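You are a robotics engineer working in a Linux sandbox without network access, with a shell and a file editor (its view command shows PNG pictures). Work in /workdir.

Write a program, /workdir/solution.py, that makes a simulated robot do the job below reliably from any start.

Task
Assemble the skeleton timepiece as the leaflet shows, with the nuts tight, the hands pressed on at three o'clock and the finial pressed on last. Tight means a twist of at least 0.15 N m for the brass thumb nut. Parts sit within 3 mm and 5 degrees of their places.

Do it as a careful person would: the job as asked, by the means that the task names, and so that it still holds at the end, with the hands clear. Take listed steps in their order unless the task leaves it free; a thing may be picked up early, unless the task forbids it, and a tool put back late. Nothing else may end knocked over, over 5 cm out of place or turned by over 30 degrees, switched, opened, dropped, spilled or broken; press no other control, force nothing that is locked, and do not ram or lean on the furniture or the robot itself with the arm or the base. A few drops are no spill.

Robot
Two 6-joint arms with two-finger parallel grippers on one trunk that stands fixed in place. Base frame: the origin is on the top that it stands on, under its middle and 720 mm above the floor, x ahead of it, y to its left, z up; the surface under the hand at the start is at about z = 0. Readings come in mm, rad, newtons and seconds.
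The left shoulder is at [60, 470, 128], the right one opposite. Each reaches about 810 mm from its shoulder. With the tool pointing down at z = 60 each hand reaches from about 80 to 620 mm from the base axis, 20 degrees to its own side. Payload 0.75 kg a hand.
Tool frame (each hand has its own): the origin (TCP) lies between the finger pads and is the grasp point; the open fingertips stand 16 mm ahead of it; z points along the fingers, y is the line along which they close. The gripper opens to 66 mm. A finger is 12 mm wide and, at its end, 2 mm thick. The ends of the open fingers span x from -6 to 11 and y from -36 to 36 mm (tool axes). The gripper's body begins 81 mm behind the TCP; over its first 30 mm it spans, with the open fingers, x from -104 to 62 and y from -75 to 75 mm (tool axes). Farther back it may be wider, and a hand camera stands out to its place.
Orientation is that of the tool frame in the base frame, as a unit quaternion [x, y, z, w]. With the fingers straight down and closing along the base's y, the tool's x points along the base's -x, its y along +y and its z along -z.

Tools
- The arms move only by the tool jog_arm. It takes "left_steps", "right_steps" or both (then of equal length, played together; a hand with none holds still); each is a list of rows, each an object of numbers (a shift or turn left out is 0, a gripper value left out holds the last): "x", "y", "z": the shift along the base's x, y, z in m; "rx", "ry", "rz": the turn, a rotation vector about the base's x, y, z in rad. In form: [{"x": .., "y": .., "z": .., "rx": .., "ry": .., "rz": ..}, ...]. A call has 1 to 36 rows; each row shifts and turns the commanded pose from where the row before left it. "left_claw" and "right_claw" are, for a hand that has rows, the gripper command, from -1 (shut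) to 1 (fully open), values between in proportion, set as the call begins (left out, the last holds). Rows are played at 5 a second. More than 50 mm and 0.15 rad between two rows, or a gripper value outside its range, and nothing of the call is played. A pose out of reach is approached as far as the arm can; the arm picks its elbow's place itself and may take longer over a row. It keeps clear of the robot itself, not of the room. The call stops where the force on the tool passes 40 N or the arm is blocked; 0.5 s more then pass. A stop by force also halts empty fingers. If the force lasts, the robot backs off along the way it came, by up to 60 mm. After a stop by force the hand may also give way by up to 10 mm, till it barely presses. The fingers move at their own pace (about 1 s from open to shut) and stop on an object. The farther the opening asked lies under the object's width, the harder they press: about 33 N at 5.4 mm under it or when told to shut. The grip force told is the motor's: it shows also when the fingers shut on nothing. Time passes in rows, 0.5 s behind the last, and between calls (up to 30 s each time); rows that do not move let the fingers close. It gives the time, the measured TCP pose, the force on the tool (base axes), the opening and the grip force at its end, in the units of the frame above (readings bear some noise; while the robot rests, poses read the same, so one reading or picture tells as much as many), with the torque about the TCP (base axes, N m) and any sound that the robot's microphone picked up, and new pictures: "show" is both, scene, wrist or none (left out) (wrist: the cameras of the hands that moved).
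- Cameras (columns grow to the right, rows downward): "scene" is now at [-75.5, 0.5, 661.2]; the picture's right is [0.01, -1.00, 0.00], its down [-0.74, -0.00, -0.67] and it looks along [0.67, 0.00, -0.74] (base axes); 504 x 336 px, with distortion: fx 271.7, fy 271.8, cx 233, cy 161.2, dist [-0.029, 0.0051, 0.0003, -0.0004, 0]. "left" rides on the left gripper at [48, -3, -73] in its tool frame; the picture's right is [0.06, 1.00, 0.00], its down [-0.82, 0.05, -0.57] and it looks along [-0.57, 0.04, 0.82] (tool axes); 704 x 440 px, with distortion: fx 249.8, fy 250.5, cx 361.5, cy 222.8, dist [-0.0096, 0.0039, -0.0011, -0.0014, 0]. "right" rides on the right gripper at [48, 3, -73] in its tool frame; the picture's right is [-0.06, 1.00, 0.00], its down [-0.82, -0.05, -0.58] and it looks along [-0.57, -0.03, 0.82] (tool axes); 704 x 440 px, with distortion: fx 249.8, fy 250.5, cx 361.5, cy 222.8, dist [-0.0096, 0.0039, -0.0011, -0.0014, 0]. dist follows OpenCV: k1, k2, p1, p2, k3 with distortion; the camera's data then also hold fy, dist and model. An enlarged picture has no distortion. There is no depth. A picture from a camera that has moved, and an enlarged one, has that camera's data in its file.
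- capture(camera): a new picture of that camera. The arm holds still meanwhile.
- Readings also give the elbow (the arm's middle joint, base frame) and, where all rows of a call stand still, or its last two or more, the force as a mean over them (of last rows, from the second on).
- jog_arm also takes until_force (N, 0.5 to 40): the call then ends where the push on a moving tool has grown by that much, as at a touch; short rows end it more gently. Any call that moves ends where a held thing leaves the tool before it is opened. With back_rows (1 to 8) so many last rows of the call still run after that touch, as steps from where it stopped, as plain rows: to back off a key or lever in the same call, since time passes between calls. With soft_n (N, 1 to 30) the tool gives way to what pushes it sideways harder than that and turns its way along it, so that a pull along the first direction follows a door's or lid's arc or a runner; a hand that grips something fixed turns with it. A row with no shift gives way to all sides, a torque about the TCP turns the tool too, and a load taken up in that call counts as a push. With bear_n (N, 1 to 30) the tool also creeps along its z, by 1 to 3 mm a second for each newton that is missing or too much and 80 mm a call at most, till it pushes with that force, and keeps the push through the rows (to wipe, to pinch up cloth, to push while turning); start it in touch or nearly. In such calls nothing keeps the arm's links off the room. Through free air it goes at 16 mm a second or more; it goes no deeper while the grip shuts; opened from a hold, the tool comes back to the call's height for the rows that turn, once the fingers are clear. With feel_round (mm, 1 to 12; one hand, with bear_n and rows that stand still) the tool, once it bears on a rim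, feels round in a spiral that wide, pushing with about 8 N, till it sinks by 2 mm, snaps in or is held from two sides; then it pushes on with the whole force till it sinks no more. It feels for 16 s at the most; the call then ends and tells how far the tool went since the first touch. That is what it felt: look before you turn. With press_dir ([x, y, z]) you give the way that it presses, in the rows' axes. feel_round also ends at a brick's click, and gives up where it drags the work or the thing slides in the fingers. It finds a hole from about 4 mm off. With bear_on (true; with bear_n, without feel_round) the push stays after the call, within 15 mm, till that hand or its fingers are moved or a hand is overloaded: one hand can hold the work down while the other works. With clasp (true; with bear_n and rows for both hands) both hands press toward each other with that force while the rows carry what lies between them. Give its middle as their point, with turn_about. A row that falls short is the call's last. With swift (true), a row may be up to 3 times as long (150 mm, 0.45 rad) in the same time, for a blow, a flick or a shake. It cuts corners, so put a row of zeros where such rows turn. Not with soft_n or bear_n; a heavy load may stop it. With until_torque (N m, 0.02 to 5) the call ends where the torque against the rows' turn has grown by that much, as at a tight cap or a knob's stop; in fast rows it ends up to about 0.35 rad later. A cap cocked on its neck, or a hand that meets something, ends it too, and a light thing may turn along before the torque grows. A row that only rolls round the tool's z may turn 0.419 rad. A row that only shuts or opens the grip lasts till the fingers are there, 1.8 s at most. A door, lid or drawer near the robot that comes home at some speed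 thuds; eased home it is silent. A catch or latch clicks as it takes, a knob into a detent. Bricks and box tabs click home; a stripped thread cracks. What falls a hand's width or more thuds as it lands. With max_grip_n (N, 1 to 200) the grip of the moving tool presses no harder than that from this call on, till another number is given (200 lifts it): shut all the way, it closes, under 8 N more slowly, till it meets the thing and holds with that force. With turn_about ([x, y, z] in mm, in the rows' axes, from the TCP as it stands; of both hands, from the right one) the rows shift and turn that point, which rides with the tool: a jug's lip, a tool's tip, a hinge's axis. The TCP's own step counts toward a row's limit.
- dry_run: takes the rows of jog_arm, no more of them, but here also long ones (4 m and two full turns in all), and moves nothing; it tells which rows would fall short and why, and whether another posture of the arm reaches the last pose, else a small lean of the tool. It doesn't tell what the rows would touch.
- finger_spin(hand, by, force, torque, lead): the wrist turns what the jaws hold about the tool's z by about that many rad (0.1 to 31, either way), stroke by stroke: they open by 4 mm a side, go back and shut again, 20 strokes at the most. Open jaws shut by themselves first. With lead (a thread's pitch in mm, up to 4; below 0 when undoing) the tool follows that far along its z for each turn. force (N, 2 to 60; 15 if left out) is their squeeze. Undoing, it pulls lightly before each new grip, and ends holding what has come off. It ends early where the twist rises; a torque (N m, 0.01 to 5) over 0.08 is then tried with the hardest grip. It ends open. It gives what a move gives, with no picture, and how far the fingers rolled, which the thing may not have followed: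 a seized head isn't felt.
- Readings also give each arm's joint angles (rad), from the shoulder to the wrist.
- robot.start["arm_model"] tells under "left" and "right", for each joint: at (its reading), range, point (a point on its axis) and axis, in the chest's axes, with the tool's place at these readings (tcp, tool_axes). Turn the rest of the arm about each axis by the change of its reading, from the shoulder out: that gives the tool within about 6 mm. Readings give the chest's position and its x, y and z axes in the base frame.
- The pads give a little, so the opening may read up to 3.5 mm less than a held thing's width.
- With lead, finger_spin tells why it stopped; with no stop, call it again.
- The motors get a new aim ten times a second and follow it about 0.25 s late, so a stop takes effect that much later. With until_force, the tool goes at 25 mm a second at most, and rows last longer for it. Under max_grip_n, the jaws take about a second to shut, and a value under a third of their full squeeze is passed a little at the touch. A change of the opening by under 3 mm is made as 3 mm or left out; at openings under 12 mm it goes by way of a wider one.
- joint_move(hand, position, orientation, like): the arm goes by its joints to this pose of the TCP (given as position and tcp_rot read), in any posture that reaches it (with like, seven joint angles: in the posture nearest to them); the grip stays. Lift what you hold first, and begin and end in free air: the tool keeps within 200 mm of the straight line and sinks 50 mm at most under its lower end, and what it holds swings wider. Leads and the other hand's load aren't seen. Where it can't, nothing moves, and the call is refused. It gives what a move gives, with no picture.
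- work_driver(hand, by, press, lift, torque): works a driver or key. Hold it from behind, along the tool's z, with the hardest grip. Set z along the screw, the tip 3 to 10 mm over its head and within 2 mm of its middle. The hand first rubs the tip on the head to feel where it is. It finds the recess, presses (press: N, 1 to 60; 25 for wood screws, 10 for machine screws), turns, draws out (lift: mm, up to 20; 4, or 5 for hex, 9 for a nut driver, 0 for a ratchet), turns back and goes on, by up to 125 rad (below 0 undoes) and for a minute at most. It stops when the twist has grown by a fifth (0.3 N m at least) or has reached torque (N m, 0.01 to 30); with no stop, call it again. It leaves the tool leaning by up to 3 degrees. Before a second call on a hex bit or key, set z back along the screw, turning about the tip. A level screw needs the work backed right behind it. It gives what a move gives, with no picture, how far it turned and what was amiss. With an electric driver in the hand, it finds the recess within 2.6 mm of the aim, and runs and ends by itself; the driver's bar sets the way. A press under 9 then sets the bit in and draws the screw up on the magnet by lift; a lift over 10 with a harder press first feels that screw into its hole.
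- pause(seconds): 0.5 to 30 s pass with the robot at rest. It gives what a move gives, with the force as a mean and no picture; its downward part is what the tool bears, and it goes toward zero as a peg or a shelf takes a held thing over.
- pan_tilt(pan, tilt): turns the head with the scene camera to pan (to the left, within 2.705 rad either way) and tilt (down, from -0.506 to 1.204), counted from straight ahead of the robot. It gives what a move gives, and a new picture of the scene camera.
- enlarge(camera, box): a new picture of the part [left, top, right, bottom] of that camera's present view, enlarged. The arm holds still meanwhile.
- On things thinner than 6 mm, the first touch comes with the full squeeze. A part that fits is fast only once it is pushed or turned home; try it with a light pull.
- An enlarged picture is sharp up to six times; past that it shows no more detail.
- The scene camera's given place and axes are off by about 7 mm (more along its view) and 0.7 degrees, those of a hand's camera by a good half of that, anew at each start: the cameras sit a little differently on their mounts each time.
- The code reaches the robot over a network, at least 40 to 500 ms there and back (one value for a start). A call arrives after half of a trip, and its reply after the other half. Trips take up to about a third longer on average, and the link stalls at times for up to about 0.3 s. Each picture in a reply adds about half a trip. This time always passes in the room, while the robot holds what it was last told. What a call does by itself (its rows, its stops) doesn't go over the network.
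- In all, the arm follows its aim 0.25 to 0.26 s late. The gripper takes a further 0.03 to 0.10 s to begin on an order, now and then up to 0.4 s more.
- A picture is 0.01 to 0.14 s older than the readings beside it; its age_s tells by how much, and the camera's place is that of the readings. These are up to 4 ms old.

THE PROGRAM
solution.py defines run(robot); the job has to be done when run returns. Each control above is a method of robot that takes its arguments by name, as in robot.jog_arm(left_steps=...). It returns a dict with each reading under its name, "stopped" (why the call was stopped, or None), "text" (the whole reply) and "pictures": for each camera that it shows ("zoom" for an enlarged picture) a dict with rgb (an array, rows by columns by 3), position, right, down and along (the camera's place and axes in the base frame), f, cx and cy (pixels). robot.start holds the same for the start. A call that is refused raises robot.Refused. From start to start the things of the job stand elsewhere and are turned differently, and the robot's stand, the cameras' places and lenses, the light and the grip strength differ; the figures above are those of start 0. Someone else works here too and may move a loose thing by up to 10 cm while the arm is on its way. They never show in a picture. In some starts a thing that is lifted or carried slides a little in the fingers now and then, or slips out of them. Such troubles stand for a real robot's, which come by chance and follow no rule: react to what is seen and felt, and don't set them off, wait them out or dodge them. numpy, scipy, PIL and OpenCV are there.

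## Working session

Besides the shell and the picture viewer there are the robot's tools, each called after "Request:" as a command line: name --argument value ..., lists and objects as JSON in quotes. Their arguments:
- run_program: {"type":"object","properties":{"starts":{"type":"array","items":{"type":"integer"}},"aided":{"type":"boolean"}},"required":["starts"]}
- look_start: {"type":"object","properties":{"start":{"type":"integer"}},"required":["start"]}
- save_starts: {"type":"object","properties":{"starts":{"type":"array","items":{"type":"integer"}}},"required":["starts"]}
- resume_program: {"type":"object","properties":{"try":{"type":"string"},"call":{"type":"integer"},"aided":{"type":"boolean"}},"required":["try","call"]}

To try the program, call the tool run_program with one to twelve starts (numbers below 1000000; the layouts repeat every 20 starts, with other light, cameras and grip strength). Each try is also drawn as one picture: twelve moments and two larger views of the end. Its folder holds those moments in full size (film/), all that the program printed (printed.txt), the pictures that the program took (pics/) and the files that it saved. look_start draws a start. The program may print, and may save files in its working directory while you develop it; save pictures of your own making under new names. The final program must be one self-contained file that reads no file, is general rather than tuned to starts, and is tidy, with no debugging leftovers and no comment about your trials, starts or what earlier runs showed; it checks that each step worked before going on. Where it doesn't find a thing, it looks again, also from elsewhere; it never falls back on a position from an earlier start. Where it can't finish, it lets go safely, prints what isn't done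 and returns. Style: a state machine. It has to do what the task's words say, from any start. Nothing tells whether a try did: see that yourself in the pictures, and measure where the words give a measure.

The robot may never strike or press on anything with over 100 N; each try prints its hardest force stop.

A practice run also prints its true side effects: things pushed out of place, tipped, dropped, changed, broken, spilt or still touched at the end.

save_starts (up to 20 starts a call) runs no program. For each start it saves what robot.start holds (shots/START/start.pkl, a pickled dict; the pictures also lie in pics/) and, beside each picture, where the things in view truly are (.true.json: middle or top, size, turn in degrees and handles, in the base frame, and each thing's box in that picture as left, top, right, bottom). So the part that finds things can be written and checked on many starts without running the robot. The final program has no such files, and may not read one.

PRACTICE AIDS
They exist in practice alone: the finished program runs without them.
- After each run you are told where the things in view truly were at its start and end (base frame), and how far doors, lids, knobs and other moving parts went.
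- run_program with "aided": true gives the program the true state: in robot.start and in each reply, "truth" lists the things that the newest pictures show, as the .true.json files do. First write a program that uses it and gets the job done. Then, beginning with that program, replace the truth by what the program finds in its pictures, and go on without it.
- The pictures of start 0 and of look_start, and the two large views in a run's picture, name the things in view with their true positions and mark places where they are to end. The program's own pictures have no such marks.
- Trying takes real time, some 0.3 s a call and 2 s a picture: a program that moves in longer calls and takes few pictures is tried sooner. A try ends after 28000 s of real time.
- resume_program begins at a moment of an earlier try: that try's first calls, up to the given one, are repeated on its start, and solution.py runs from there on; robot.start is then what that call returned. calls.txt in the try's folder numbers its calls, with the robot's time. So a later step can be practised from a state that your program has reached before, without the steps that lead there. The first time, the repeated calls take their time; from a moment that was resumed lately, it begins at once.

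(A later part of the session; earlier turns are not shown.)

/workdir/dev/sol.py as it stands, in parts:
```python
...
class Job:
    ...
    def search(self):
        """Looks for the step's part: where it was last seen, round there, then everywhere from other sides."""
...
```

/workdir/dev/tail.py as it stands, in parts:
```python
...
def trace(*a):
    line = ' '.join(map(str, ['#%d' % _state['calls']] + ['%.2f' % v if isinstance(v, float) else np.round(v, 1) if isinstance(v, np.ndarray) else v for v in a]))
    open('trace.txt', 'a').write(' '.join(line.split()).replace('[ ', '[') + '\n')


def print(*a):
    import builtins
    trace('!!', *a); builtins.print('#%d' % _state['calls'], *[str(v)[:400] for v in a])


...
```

Request:
run_program --starts '[1,2,4,10,12,13,16,17]' --aided true

```text
start 1: the program ran to its end; ended at 1958 s after 1264 calls; force stops 1, the hardest at 40 N; side effects: ck nut1 is still touched; picture: runs/040_start1/film.png
truly, at the start (base frame, mm): mainspring barrel middle [540.0, 387.0, 30.0], turned 137.0 degrees; center wheel middle [380.0, 398.0, 22.0], turned 32.0 degrees; third wheel middle [410.0, 284.0, 32.0], turned -179.0 degrees; fourth wheel middle [479.0, 180.0, 32.0], turned -100.0 degrees; escape wheel middle [346.0, 265.0, 32.0], turned 38.0 degrees; pallet anchor middle [331.0, 197.0, 32.0], turned -90.0 degrees; brass pillar middle [306.0, 335.0, 33.0], turned -90.0 degrees; brass pillar middle [252.0, 167.0, 33.0], turned 29.0 degrees; bridge bar middle [281.0, 0.0, 24.0], turned -90.0 degrees; clock face middle [422.0, -353.0, 19.0], turned -101.0 degrees; bell stem middle [514.0, -77.0, 35.0], turned 4.0 degrees; steel bell middle [481.0, -270.0, 20.0], turned -90.0 degrees; brass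 thumb nut middle [271.0, -180.0, 17.0], turned 70.0 degrees; brass thumb nut middle [331.0, -242.0, 17.0], turned 33.0 degrees; brass thumb nut middle [316.0, -330.0, 17.0], turned -90.0 degrees; short hour pointer middle [406.0, -195.0, 15.0], turned -90.0 degrees
truly, at the end (base frame, mm): mainspring barrel middle [355.0, 101.0, 58.0], turned 104.0 degrees; center wheel middle [369.0, 67.0, 58.0], turned 9.0 degrees; third wheel middle [383.0, 35.0, 58.0], turned -35.0 degrees; fourth wheel middle [393.0, 8.0, 58.0], turned -122.0 degrees; escape wheel middle [404.0, -17.0, 58.0], turned 34.0 degrees; pallet anchor middle [412.0, -36.0, 58.0], turned -67.0 degrees; brass pillar middle [425.0, -65.0, 58.0], turned -133.0 degrees; brass pillar middle [338.0, 141.0, 58.0], turned -174.0 degrees; bridge bar middle [382.0, 37.0, 85.0], turned -67.0 degrees; clock face middle [424.0, -352.0, 19.0], turned -100.0 degrees; bell stem middle [458.0, 9.0, 61.0], turned 73.0 degrees; steel bell middle [458.0, 9.0, 78.0], turned -44.0 degrees; brass thumb nut middle [338.0, 141.0, 95.0], turned 54.0 degrees; brass thumb nut middle [458.0, 9.0, 99.0], turned -123.0 degrees; brass thumb nut middle [425.0, -66.0, 95.0], turned -8.0 degrees; short hour pointer middle [405.0, -194.0, 15.0], turned -90.0 degrees
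#665 step 12, screw: stopped in row 1 (left hand): the held thing left the tool; the commanded pose is now the measured one
#705 step 12, screw: the nut is not seen on its stud
#773 step 12, screw: the nut is not seen on its stud
#809 step 12, screw: stopped in row 1 (left hand): the held thing left the tool; the commanded pose is now the measured one
#840 step 12, screw: the fingers did not close on the part
#947 step 13, screw: stopped in row 1 (right hand): the held thing left the tool; the commanded pose is now the measured one
#990 step 13, screw: stopped in row 2 (right hand): the held thing left the tool; the commanded pose is now the measured one
#1021 step 13, screw: stopped in row 1 (right hand): the held thing left the tool; the commanded pose is now the measured one
#1051 step 13, screw: stopped in row 1 (right hand): the held thing left the tool; the commanded pose is now the measured one
#1169 step 13, screw: the nut is not seen on its stud
#1264 time limit
#1264 calls 1264 robot time 1957.7 wall 6308 cpu 246

start 2: the program ran to its end; ended at 2078 s after 1284 calls; force stops 1, the hardest at 40 N; side effects: none; picture: runs/040_start2/film.png
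truly, at the start (base frame, mm): mainspring barrel middle [520.0, 388.0, 32.0], turned -176.0 degrees; center wheel middle [386.0, 335.0, 32.0], turned -90.0 degrees; third wheel middle [492.0, 224.0, 32.0], turned 115.0 degrees; fourth wheel middle [411.0, 190.0, 32.0], turned -90.0 degrees; escape wheel middle [231.0, -35.0, 32.0], turned 26.0 degrees; pallet anchor middle [335.0, 205.0, 32.0], turned 50.0 degrees; brass pillar middle [298.0, 378.0, 33.0], turned 33.0 degrees; bridge bar middle [281.0, 0.0, 24.0], turned -90.0 degrees; clock face middle [382.0, -395.0, 15.0], turned -86.0 degrees; bell stem middle [511.0, -161.0, 35.0], turned -55.0 degrees; steel bell middle [481.0, -270.0, 20.0], turned -90.0 degrees; brass thumb nut middle [269.0, -177.0, 17.0], turned 93.0 degrees; brass thumb nut middle [321.0, -284.0, 17.0], turned 169.0 degrees; brass thumb nut middle [316.0, -330.0, 17.0], turned -90.0 degrees; short hour pointer middle [369.0, -195.0, 15.0], turned -143.0 degrees; long minute pointer middle [424.0, -329.0, 15.0], turned 73.0 degrees
truly, at the end (base frame, mm): mainspring barrel middle [429.0, 73.0, 58.0], turned 116.0 degrees; center wheel middle [424.0, 36.0, 58.0], turned -129.0 degrees; third wheel middle [421.0, 3.0, 58.0], turned 58.0 degrees; fourth wheel middle [417.0, -27.0, 58.0], turned 128.0 degrees; escape wheel middle [413.0, -53.0, 58.0], turned -2.0 degrees; pallet anchor middle [411.0, -74.0, 58.0], turned -98.0 degrees; brass pillar middle [435.0, 115.0, 58.0], turned 128.0 degrees; brass pillar middle [406.0, -106.0, 58.0], turned 116.0 degrees; bridge bar middle [420.0, 5.0, 85.0], turned -97.0 degrees; clock face middle [425.0, 37.0, 91.0], turned -97.0 degrees; bell stem middle [472.0, -58.0, 61.0], turned -21.0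 degrees; steel bell middle [473.0, -58.0, 78.0], turned -73.0 degrees; brass thumb nut middle [435.0, 116.0, 95.0], turned 44.0 degrees; brass thumb nut middle [473.0, -59.0, 94.0], turned 10.0 degrees; brass thumb nut middle [406.0, -107.0, 95.0], turned -40.0 degrees; short hour pointer middle [424.0, 31.0, 104.0], turned -97.0 degrees
#610 step 12, screw: the nut is not seen on its stud
#654 step 12, screw: the nut is not seen on its stud
#696 step 12, screw: the nut is not seen on its stud
#739 step 12, screw: the nut is not seen on its stud
#857 step 13, screw: stopped in row 2 (right hand): the force on the tool passed its limit at 40 N (the readings are from after the stop); the commanded pose is now the measured one
#1003 step 14, screw: stopped in row 1 (right hand): the held thing left the tool; the commanded pose is now the measured one
#1284 not done: the brass thumb nut may be loose or point aside, the hour hand points aside
#1284 calls 1284 robot time 2077.7 wall 6298 cpu 283

start 4: the program ran to its end; ended at 2004 s after 1126 calls; force stops 2, the hardest at 40 N; side effects: ck nut1 is still touched; picture: runs/040_start4/film.png
truly, at the start (base frame, mm): mainspring barrel middle [540.0, 312.0, 30.0], turned -147.0 degrees; center wheel middle [386.0, 285.0, 32.0], turned -90.0 degrees; third wheel middle [476.0, 200.0, 32.0], turned -90.0 degrees; fourth wheel middle [430.0, 121.0, 32.0], turned 92.0 degrees; escape wheel middle [223.0, 48.0, 32.0], turned 79.0 degrees; pallet anchor middle [331.0, 147.0, 32.0], turned -90.0 degrees; brass pillar middle [254.0, 373.0, 8.0], turned 1.0 degrees; brass pillar middle [261.0, 114.0, 33.0], turned -135.0 degrees; bridge bar middle [281.0, -50.0, 24.0], turned -90.0 degrees;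 clock face middle [372.0, -453.0, 12.0], turned 161.0 degrees; bell stem middle [511.0, -222.0, 35.0], turned -58.0 degrees; steel bell middle [487.0, -352.0, 20.0], turned 45.0 degrees; brass thumb nut middle [307.0, -217.0, 17.0], turned 57.0 degrees; brass thumb nut middle [334.0, -340.0, 17.0], turned 130.0 degrees; brass thumb nut middle [316.0, -380.0, 17.0], turned -90.0 degrees; short hour pointer middle [419.0, -212.0, 15.0], turned -134.0 degrees
truly, at the end (base frame, mm): mainspring barrel middle [440.0, 28.0, 58.0], turned 135.0 degrees; center wheel middle [434.0, -8.0, 58.0], turned -130.0 degrees; third wheel middle [429.0, -42.0, 58.0], turned 104.0 degrees; fourth wheel middle [423.0, -71.0, 58.0], turned -134.0 degrees; escape wheel middle [419.0, -97.0, 58.0], turned 66.0 degrees; pallet anchor middle [416.0, -117.0, 58.0], turned -99.0 degrees; brass pillar middle [410.0, -149.0, 58.0], turned 145.0 degrees; brass pillar middle [447.0, 71.0, 58.0], turned 2.0 degrees; bridge bar middle [429.0, -39.0, 85.0], turned -100.0 degrees; clock face middle [373.0, -457.0, 11.0], turned 163.0 degrees; bell stem middle [479.0, -105.0, 61.0], turned -113.0 degrees; steel bell middle [478.0, -104.0, 78.0], turned 80.0 degrees; brass thumb nut middle [447.0, 71.0, 95.0], turned 97.0 degrees; brass thumb nut middle [410.0, -150.0, 95.0], turned 141.0 degrees; brass thumb nut middle [317.0, -380.0, 17.0], turned -90.0 degrees; short hour pointer middle [420.0, -212.0, 15.0], turned -134.0 degrees
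#244 step 4, pick: it is not where it was
#655 step 12, screw: the fingers did not close on the part
#700 step 12, screw: the fingers did not close on the part
#743 step 12, screw: the nut is not seen on its stud
#788 step 12, screw: the nut is not seen on its stud
#832 step 12, screw: the fingers did not close on the part
#990 step 13, screw: the fingers did not close on the part
#1073 step 13, screw: the nut is not seen on its stud
#1126 time limit
#1126 calls 1126 robot time 2004.2 wall 6302 cpu 284

start 10: the program ran to its end; ended at 2092 s after 1262 calls; force stops 1, the hardest at 40 N; side effects: none; picture: runs/040_start10/film.png
truly, at the start (base frame, mm): mainspring barrel middle [476.0, 335.0, 32.0], turned -90.0 degrees; center wheel middle [387.0, 374.0, 32.0], turned 152.0 degrees; third wheel middle [476.0, 250.0, 32.0], turned -90.0 degrees; fourth wheel middle [411.0, 190.0, 32.0], turned -90.0 degrees; escape wheel middle [261.0, 161.0, 32.0], turned -134.0 degrees; pallet anchor middle [358.0, 196.0, 32.0], turned 101.0 degrees; brass pillar middle [255.0, 381.0, 33.0], turned 57.0 degrees; bridge bar middle [281.0, 0.0, 24.0], turned -90.0 degrees; clock face middle [389.0, -251.0, 18.0], turned -36.0 degrees; bell stem middle [501.0, -214.0, 35.0], turned 59.0 degrees; steel bell middle [393.0, -386.0, 20.0], turned -82.0 degrees; brass thumb nut middle [241.0, -157.0, 17.0], turned 127.0 degrees; brass thumb nut middle [326.0, -260.0, 17.0], turned -90.0 degrees; brass thumb nut middle [334.0, -418.0, 7.0], turned -111.0 degrees; short hour pointer middle [416.0, -179.0, 15.0], turned 160.0 degrees; brass finial middle [497.0, -319.0, 17.0], turned -27.0 degrees
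truly, at the end (base frame, mm): mainspring barrel middle [396.0, 45.0, 58.0], turned -153.0 degrees; center wheel middle [394.0, 8.0, 58.0], turned 108.0 degrees; third wheel middle [391.0, -26.0, 58.0], turned -162.0 degrees; fourth wheel middle [388.0, -56.0, 58.0], turned 131.0 degrees; escape wheel middle [386.0, -82.0, 58.0], turned -132.0 degrees; brass pillar middle [400.0, 88.0, 58.0], turned 145.0 degrees; bridge bar middle [391.0, -24.0, 85.0], turned -95.0 degrees; clock face middle [389.0, -251.0, 18.0], turned -35.0 degrees; steel bell middle [447.0, -84.0, 78.0], turned -86.0 degrees; brass thumb nut middle [382.0, -450.0, 11.0], turned -59.0 degrees; brass thumb nut middle [400.0, 88.0, 95.0], turned -40.0 degrees; brass thumb nut middle [381.0, -136.0, 95.0], turned -160.0 degrees; long minute pointer middle [467.0, -383.0, 15.0], turned -97.0 degrees; brass finial middle [497.0, -319.0, 17.0], turned -27.0 degrees; timepiece leaflet middle [640.0, -285.0, 133.0], turned -90.0 degrees
#590 step 12, pick: stopped in row 6 (left hand): the held thing left the tool; the commanded pose is now the measured one
#838 step 13, screw: the nut is not seen on its stud
#867 step 13, screw: stopped in row 2 (right hand): the held thing left the tool; the commanded pose is now the measured one
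#899 step 13, screw: stopped in row 1 (right hand): the held thing left the tool; the commanded pose is now the measured one
#947 step 13, screw: the nut is not seen on its stud
#997 step 13, screw: the nut is not seen on its stud
#1057 step 14, pick: it is not where it was
#1093 step 14, align: stopped in row 1 (right hand): the held thing left the tool; the commanded pose is now the measured one
#1126 step 14, pick: it is not where it was
#1141 step 14, pick: it is not where it was
#1187 step 14, pick: it is not where it was
#1255 step 14, pick: the fingers did not close on the part
#1262 not done: the brass thumb nut may be loose or point aside, brass thumb nut, clock face, hour hand, minute hand, finial
#1262 calls 1262 robot time 2091.5 wall 5467 cpu 335

start 12: the program ran to its end; ended at 1074 s after 539 calls; force stops 0; side effects: none; picture: runs/040_start12/film.png
truly, at the start (base frame, mm): mainspring barrel middle [514.0, 438.0, 32.0], turned -146.0 degrees; center wheel middle [386.0, 385.0, 32.0], turned -90.0 degrees; third wheel middle [437.0, 293.0, 32.0], turned 126.0 degrees; fourth wheel middle [419.0, 230.0, 32.0], turned 1.0 degrees; escape wheel middle [216.0, 175.0, 32.0], turned -179.0 degrees; pallet anchor middle [354.0, 246.0, 32.0], turned -118.0 degrees; brass pillar middle [293.0, 466.0, 8.0], turned 1.0 degrees; brass pillar middle [225.0, 116.0, 33.0], turned -159.0 degrees; bridge bar middle [281.0, 50.0, 24.0], turned -90.0 degrees; clock face middle [388.0, -226.0, 18.0], turned -119.0 degrees; bell stem middle [403.0, -164.0, 35.0], turned 83.0 degrees; steel bell middle [481.0, -220.0, 20.0], turned -90.0 degrees; brass thumb nut middle [326.0, -140.0, 17.0], turned -90.0 degrees; brass thumb nut middle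 [326.0, -210.0, 17.0], turned -90.0 degrees; brass thumb nut middle [314.0, -353.0, 11.0], turned -4.0 degrees; short hour pointer middle [494.0, -105.0, 15.0], turned 172.0 degrees
truly, at the end (base frame, mm): mainspring barrel middle [396.0, 125.0, 58.0], turned 124.0 degrees; center wheel middle [396.0, 88.0, 58.0], turned -114.0 degrees; third wheel middle [396.0, 53.0, 58.0], turned 80.0 degrees; fourth wheel middle [396.0, 24.0, 58.0], turned -32.0 degrees; escape wheel middle [397.0, -3.0, 58.0], turned -170.0 degrees; pallet anchor middle [175.0, 56.0, 12.0], turned -166.0 degrees; brass pillar middle [293.0, 466.0, 8.0], turned 1.0 degrees; brass pillar middle [225.0, 116.0, 33.0], turned -159.0 degrees; bridge bar middle [281.0, 50.0, 24.0], turned -90.0 degrees; clock face middle [388.0, -226.0, 18.0], turned -119.0 degrees; bell stem middle [403.0, -164.0, 35.0], turned 83.0 degrees; steel bell middle [481.0, -220.0, 20.0], turned -90.0 degrees; brass thumb nut middle [326.0, -140.0, 17.0], turned -90.0 degrees; brass thumb nut middle [326.0, -210.0, 17.0], turned -90.0 degrees; brass thumb nut middle [314.0, -353.0, 11.0], turned -4.0 degrees; long minute pointer middle [416.0, -200.0, 15.0], turned -90.0 degrees
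#299 step 6, pick: it is not where it was
#345 step 6, pick: it is not where it was
#376 step 6, pick: it is not where it was
#470 step 6, pick: it is not where it was
#501 step 6, pick: it is not where it was
#532 step 6, pick: it is not where it was
#539 not done: pallet anchor, bell stem, brass pillar, brass pillar, steel bell, bridge bar, brass thumb nut, brass thumb nut, brass thumb nut, clock face, hour hand, minute hand, finial
#539 calls 539 robot time 1073.4 wall 2214 cpu 391

start 13: the program ran to its end; ended at 750 s after 457 calls; force stops 2, the hardest at 46 N; side effects: none; picture: runs/040_start13/film.png
truly, at the start (base frame, mm): mainspring barrel middle [543.0, 368.0, 29.0], turned 54.0 degrees; center wheel middle [377.0, 408.0, 20.0], turned 168.0 degrees; third wheel middle [492.0, 266.0, 32.0], turned -67.0 degrees; fourth wheel middle [411.0, 190.0, 32.0], turned -90.0 degrees; escape wheel middle [366.0, 255.0, 32.0], turned -90.0 degrees; pallet anchor middle [340.0, 202.0, 32.0], turned 54.0 degrees; brass pillar middle [330.0, 318.0, 33.0], turned 133.0 degrees; bridge bar middle [281.0, 0.0, 24.0], turned -90.0 degrees; clock face middle [418.0, -400.0, 12.0], turned 128.0 degrees; bell stem middle [373.0, -187.0, 35.0], turned -152.0 degrees; steel bell middle [501.0, -389.0, 20.0], turned -1.0 degrees; brass thumb nut middle [241.0, -175.0, 17.0], turned -134.0 degrees; brass thumb nut middle [326.0, -260.0, 17.0], turned -90.0 degrees; brass thumb nut middle [316.0, -330.0, 17.0], turned -90.0 degrees; short hour pointer middle [416.0, -175.0, 15.0], turned -152.0 degrees; timepiece back plate middle [418.0, 0.0, 68.0], turned -90.0 degrees
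truly, at the end (base frame, mm): mainspring barrel middle [396.0, 75.0, 58.0], turned -15.0 degrees; center wheel middle [213.0, 520.0, 18.0], turned -65.0 degrees; third wheel middle [492.0, 266.0, 32.0], turned -67.0 degrees; fourth wheel middle [411.0, 190.0, 32.0], turned -90.0 degrees; escape wheel middle [366.0, 255.0, 32.0], turned -90.0 degrees; pallet anchor middle [340.0, 202.0, 32.0], turned 54.0 degrees; brass pillar middle [330.0, 318.0, 33.0], turned 133.0 degrees; brass pillar middle [204.0, 281.0, 33.0], turned -94.0 degrees; bridge bar middle [281.0, 0.0, 24.0], turned -90.0 degrees; clock face middle [418.0, -400.0, 12.0], turned 128.0 degrees; bell stem middle [373.0, -187.0, 35.0], turned -152.0 degrees; steel bell middle [501.0, -389.0, 20.0], turned -1.0 degrees; brass thumb nut middle [241.0, -175.0, 17.0], turned -134.0 degrees; brass thumb nut middle [326.0, -260.0, 17.0], turned -90.0 degrees; brass thumb nut middle [316.0, -330.0, 17.0], turned -90.0 degrees; long minute pointer middle [485.0, -273.0, 15.0], turned -68.0 degrees
truly, parts that move: postal scale tare key slides from 0 (shut) to 3 (open) mm: -0 at the start, -0 to -0 on the way, -0 at the end
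#194 step 2, pick: stopped in row 6 (left hand): the held thing left the tool; the commanded pose is now the measured one
#215 step 2, pick: stopped in row 9 (left hand): the force on the tool passed its limit at 46 N (the readings are from after the stop); the commanded pose is now the measured one
#228 step 2, pick: the fingers were stopped on their way down
#247 step 2, pick: the fingers were stopped on their way down
#400 step 2, search: stopped in row 12 (left hand): the force on the tool passed its limit at 40 N (the readings are from after the stop); the commanded pose is now the measured one
#450 step 2, pick: the fingers were stopped on their way down
#457 not done: center wheel, third wheel, fourth wheel, escape wheel, pallet anchor, bell stem, brass pillar, brass pillar, steel bell, bridge bar, brass thumb nut, brass thumb nut, brass thumb nut, clock face, hour hand, minute hand, finial
#457 calls 457 robot time 750.1 wall 1340 cpu 161

start 16: the program ran to its end; ended at 1980 s after 1226 calls; force stops 0; side effects: ck nut2 is still touched; picture: runs/040_start16/film.png
truly, at the start (base frame, mm): mainspring barrel middle [505.0, 405.0, 28.0], turned -63.0 degrees; center wheel middle [424.0, 402.0, 22.0], turned 0.0 degrees; third wheel middle [460.0, 321.0, 32.0], turned -93.0 degrees; fourth wheel middle [493.0, 175.0, 32.0], turned -165.0 degrees; escape wheel middle [178.0, 173.0, 11.0], turned -108.0 degrees; pallet anchor middle [331.0, 197.0, 32.0], turned -90.0 degrees; brass pillar middle [331.0, 343.0, 33.0], turned 5.0 degrees; brass pillar middle [221.0, 118.0, 33.0], turned 56.0 degrees; bridge bar middle [281.0, 0.0, 24.0], turned -90.0 degrees; clock face middle [423.0, -382.0, 17.0], turned 98.0 degrees; bell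 stem middle [517.0, -170.0, 35.0], turned 79.0 degrees; steel bell middle [486.0, -295.0, 20.0], turned 62.0 degrees; brass thumb nut middle [253.0, -171.0, 17.0], turned 114.0 degrees; brass thumb nut middle [327.0, -204.0, 17.0], turned -18.0 degrees; brass thumb nut middle [316.0, -330.0, 17.0], turned -90.0 degrees; short hour pointer middle [457.0, -200.0, 15.0], turned -7.0 degrees
truly, at the end (base frame, mm): mainspring barrel middle [450.0, 75.0, 58.0], turned 155.0 degrees; center wheel middle [439.0, 40.0, 58.0], turned -53.0 degrees; third wheel middle [429.0, 7.0, 58.0], turned -176.0 degrees; fourth wheel middle [420.0, -21.0, 58.0], turned 178.0 degrees; escape wheel middle [413.0, -47.0, 58.0], turned 6.0 degrees; pallet anchor middle [407.0, -66.0, 58.0], turned -108.0 degrees; brass pillar middle [397.0, -97.0, 58.0], turned 50.0 degrees; brass pillar middle [464.0, 117.0, 58.0], turned 174.0 degrees; bridge bar middle [430.0, 10.0, 85.0], turned -108.0 degrees; clock face middle [423.0, -383.0, 17.0], turned 98.0 degrees; bell stem middle [471.0, -61.0, 61.0], turned 140.0 degrees; steel bell middle [471.0, -61.0, 78.0], turned 77.0 degrees; brass thumb nut middle [464.0, 116.0, 95.0], turned 86.0 degrees; brass thumb nut middle [396.0, -97.0, 95.0], turned -20.0 degrees; brass thumb nut middle [470.0, -62.0, 97.0], turned 42.0 degrees; short hour pointer middle [458.0, -200.0, 15.0], turned -7.0 degrees
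#672 step 12, screw: the nut is not seen on its stud
#718 step 12, screw: the nut is not seen on its stud
#759 step 12, screw: the nut is not seen on its stud
#811 step 12, screw: the fingers did not close on the part
#859 step 12, screw: the nut is not seen on its stud
#953 step 13, screw: the fingers did not close on the part
#995 step 13, screw: stopped in row 1 (right hand): the held thing left the tool; the commanded pose is now the measured one
#1022 step 13, screw: stopped in row 1 (right hand): the held thing left the tool; the commanded pose is now the measured one
#1067 step 13, screw: the nut is not seen on its stud
#1097 step 13, screw: stopped in row 1 (right hand): the held thing left the tool; the commanded pose is now the measured one
#1186 step 14, screw: the fingers did not close on the part
#1226 time limit
#1226 calls 1226 robot time 1979.7 wall 6318 cpu 269

start 17: the program ran to its end; ended at 1746 s after 1123 calls; force stops 1, the hardest at 55 N; side effects: none; picture: runs/040_start17/film.png
truly, at the start (base frame, mm): mainspring barrel middle [529.0, 327.0, 32.0], turned 92.0 degrees; center wheel middle [379.0, 426.0, 20.0], turned 128.0 degrees; third wheel middle [360.0, 317.0, 32.0], turned -103.0 degrees; fourth wheel middle [426.0, 175.0, 32.0], turned 16.0 degrees; escape wheel middle [228.0, 96.0, 32.0], turned -72.0 degrees; pallet anchor middle [495.0, 210.0, 32.0], turned -116.0 degrees; brass pillar middle [313.0, 422.0, 8.0], turned 179.0 degrees; brass pillar middle [187.0, -19.0, 23.0], turned -41.0 degrees; bridge bar middle [281.0, 0.0, 24.0], turned -90.0 degrees; clock face middle [350.0, -316.0, 17.0], turned 85.0 degrees; bell stem middle [396.0, -209.0, 35.0], turned -149.0 degrees; steel bell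 middle [483.0, -257.0, 20.0], turned -79.0 degrees; brass thumb nut middle [250.0, -177.0, 17.0], turned 64.0 degrees; brass thumb nut middle [326.0, -260.0, 17.0], turned -90.0 degrees; brass thumb nut middle [327.0, -379.0, 17.0], turned -147.0 degrees; short hour pointer middle [352.0, -192.0, 15.0], turned 140.0 degrees
truly, at the end (base frame, mm): mainspring barrel middle [378.0, 101.0, 58.0], turned -9.0 degrees; center wheel middle [379.0, 64.0, 58.0], turned -35.0 degrees; third wheel middle [380.0, 30.0, 58.0], turned -160.0 degrees; fourth wheel middle [380.0, 0.0, 58.0], turned 40.0 degrees; escape wheel middle [381.0, -27.0, 58.0], turned -92.0 degrees; pallet anchor middle [382.0, -47.0, 58.0], turned -91.0 degrees; brass pillar middle [382.0, -79.0, 59.0], turned 46.0 degrees; brass pillar middle [376.0, 144.0, 59.0], turned 43.0 degrees; bridge bar middle [268.0, 6.0, 27.0], turned -35.0 degrees; clock face middle [350.0, -316.0, 17.0], turned 85.0 degrees; bell stem middle [441.0, -22.0, 61.0], turned -139.0 degrees; steel bell middle [440.0, -22.0, 78.0], turned -44.0 degrees; brass thumb nut middle [250.0, -177.0, 17.0], turned 64.0 degrees; brass thumb nut middle [326.0, -260.0, 17.0], turned -90.0 degrees; brass thumb nut middle [327.0, -379.0, 17.0], turned -147.0 degrees; short hour pointer middle [352.0, -192.0, 15.0], turned 140.0 degrees
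#521 step 9, pick: it is not where it was
#544 step 9, pick: the fingers were stopped on their way down
#557 step 9, pick: it is not where it was
#565 step 9, search: stopped in row 8 (right hand): the force on the tool passed its limit at 55 N (the readings are from after the stop); the commanded pose is now the measured one
#823 step 11, insert: the plate is not where it was
#902 step 11, insert: the plate is not where it was
#922 step 11, pick: stopped in row 3 (left hand): the arm was blocked (hand on something outside); the commanded pose is now the measured one
#1123 not done: bridge bar, brass thumb nut, brass thumb nut, brass thumb nut, clock face, hour hand, minute hand, finial
#1123 calls 1123 robot time 1746.0 wall 3748 cpu 589
```

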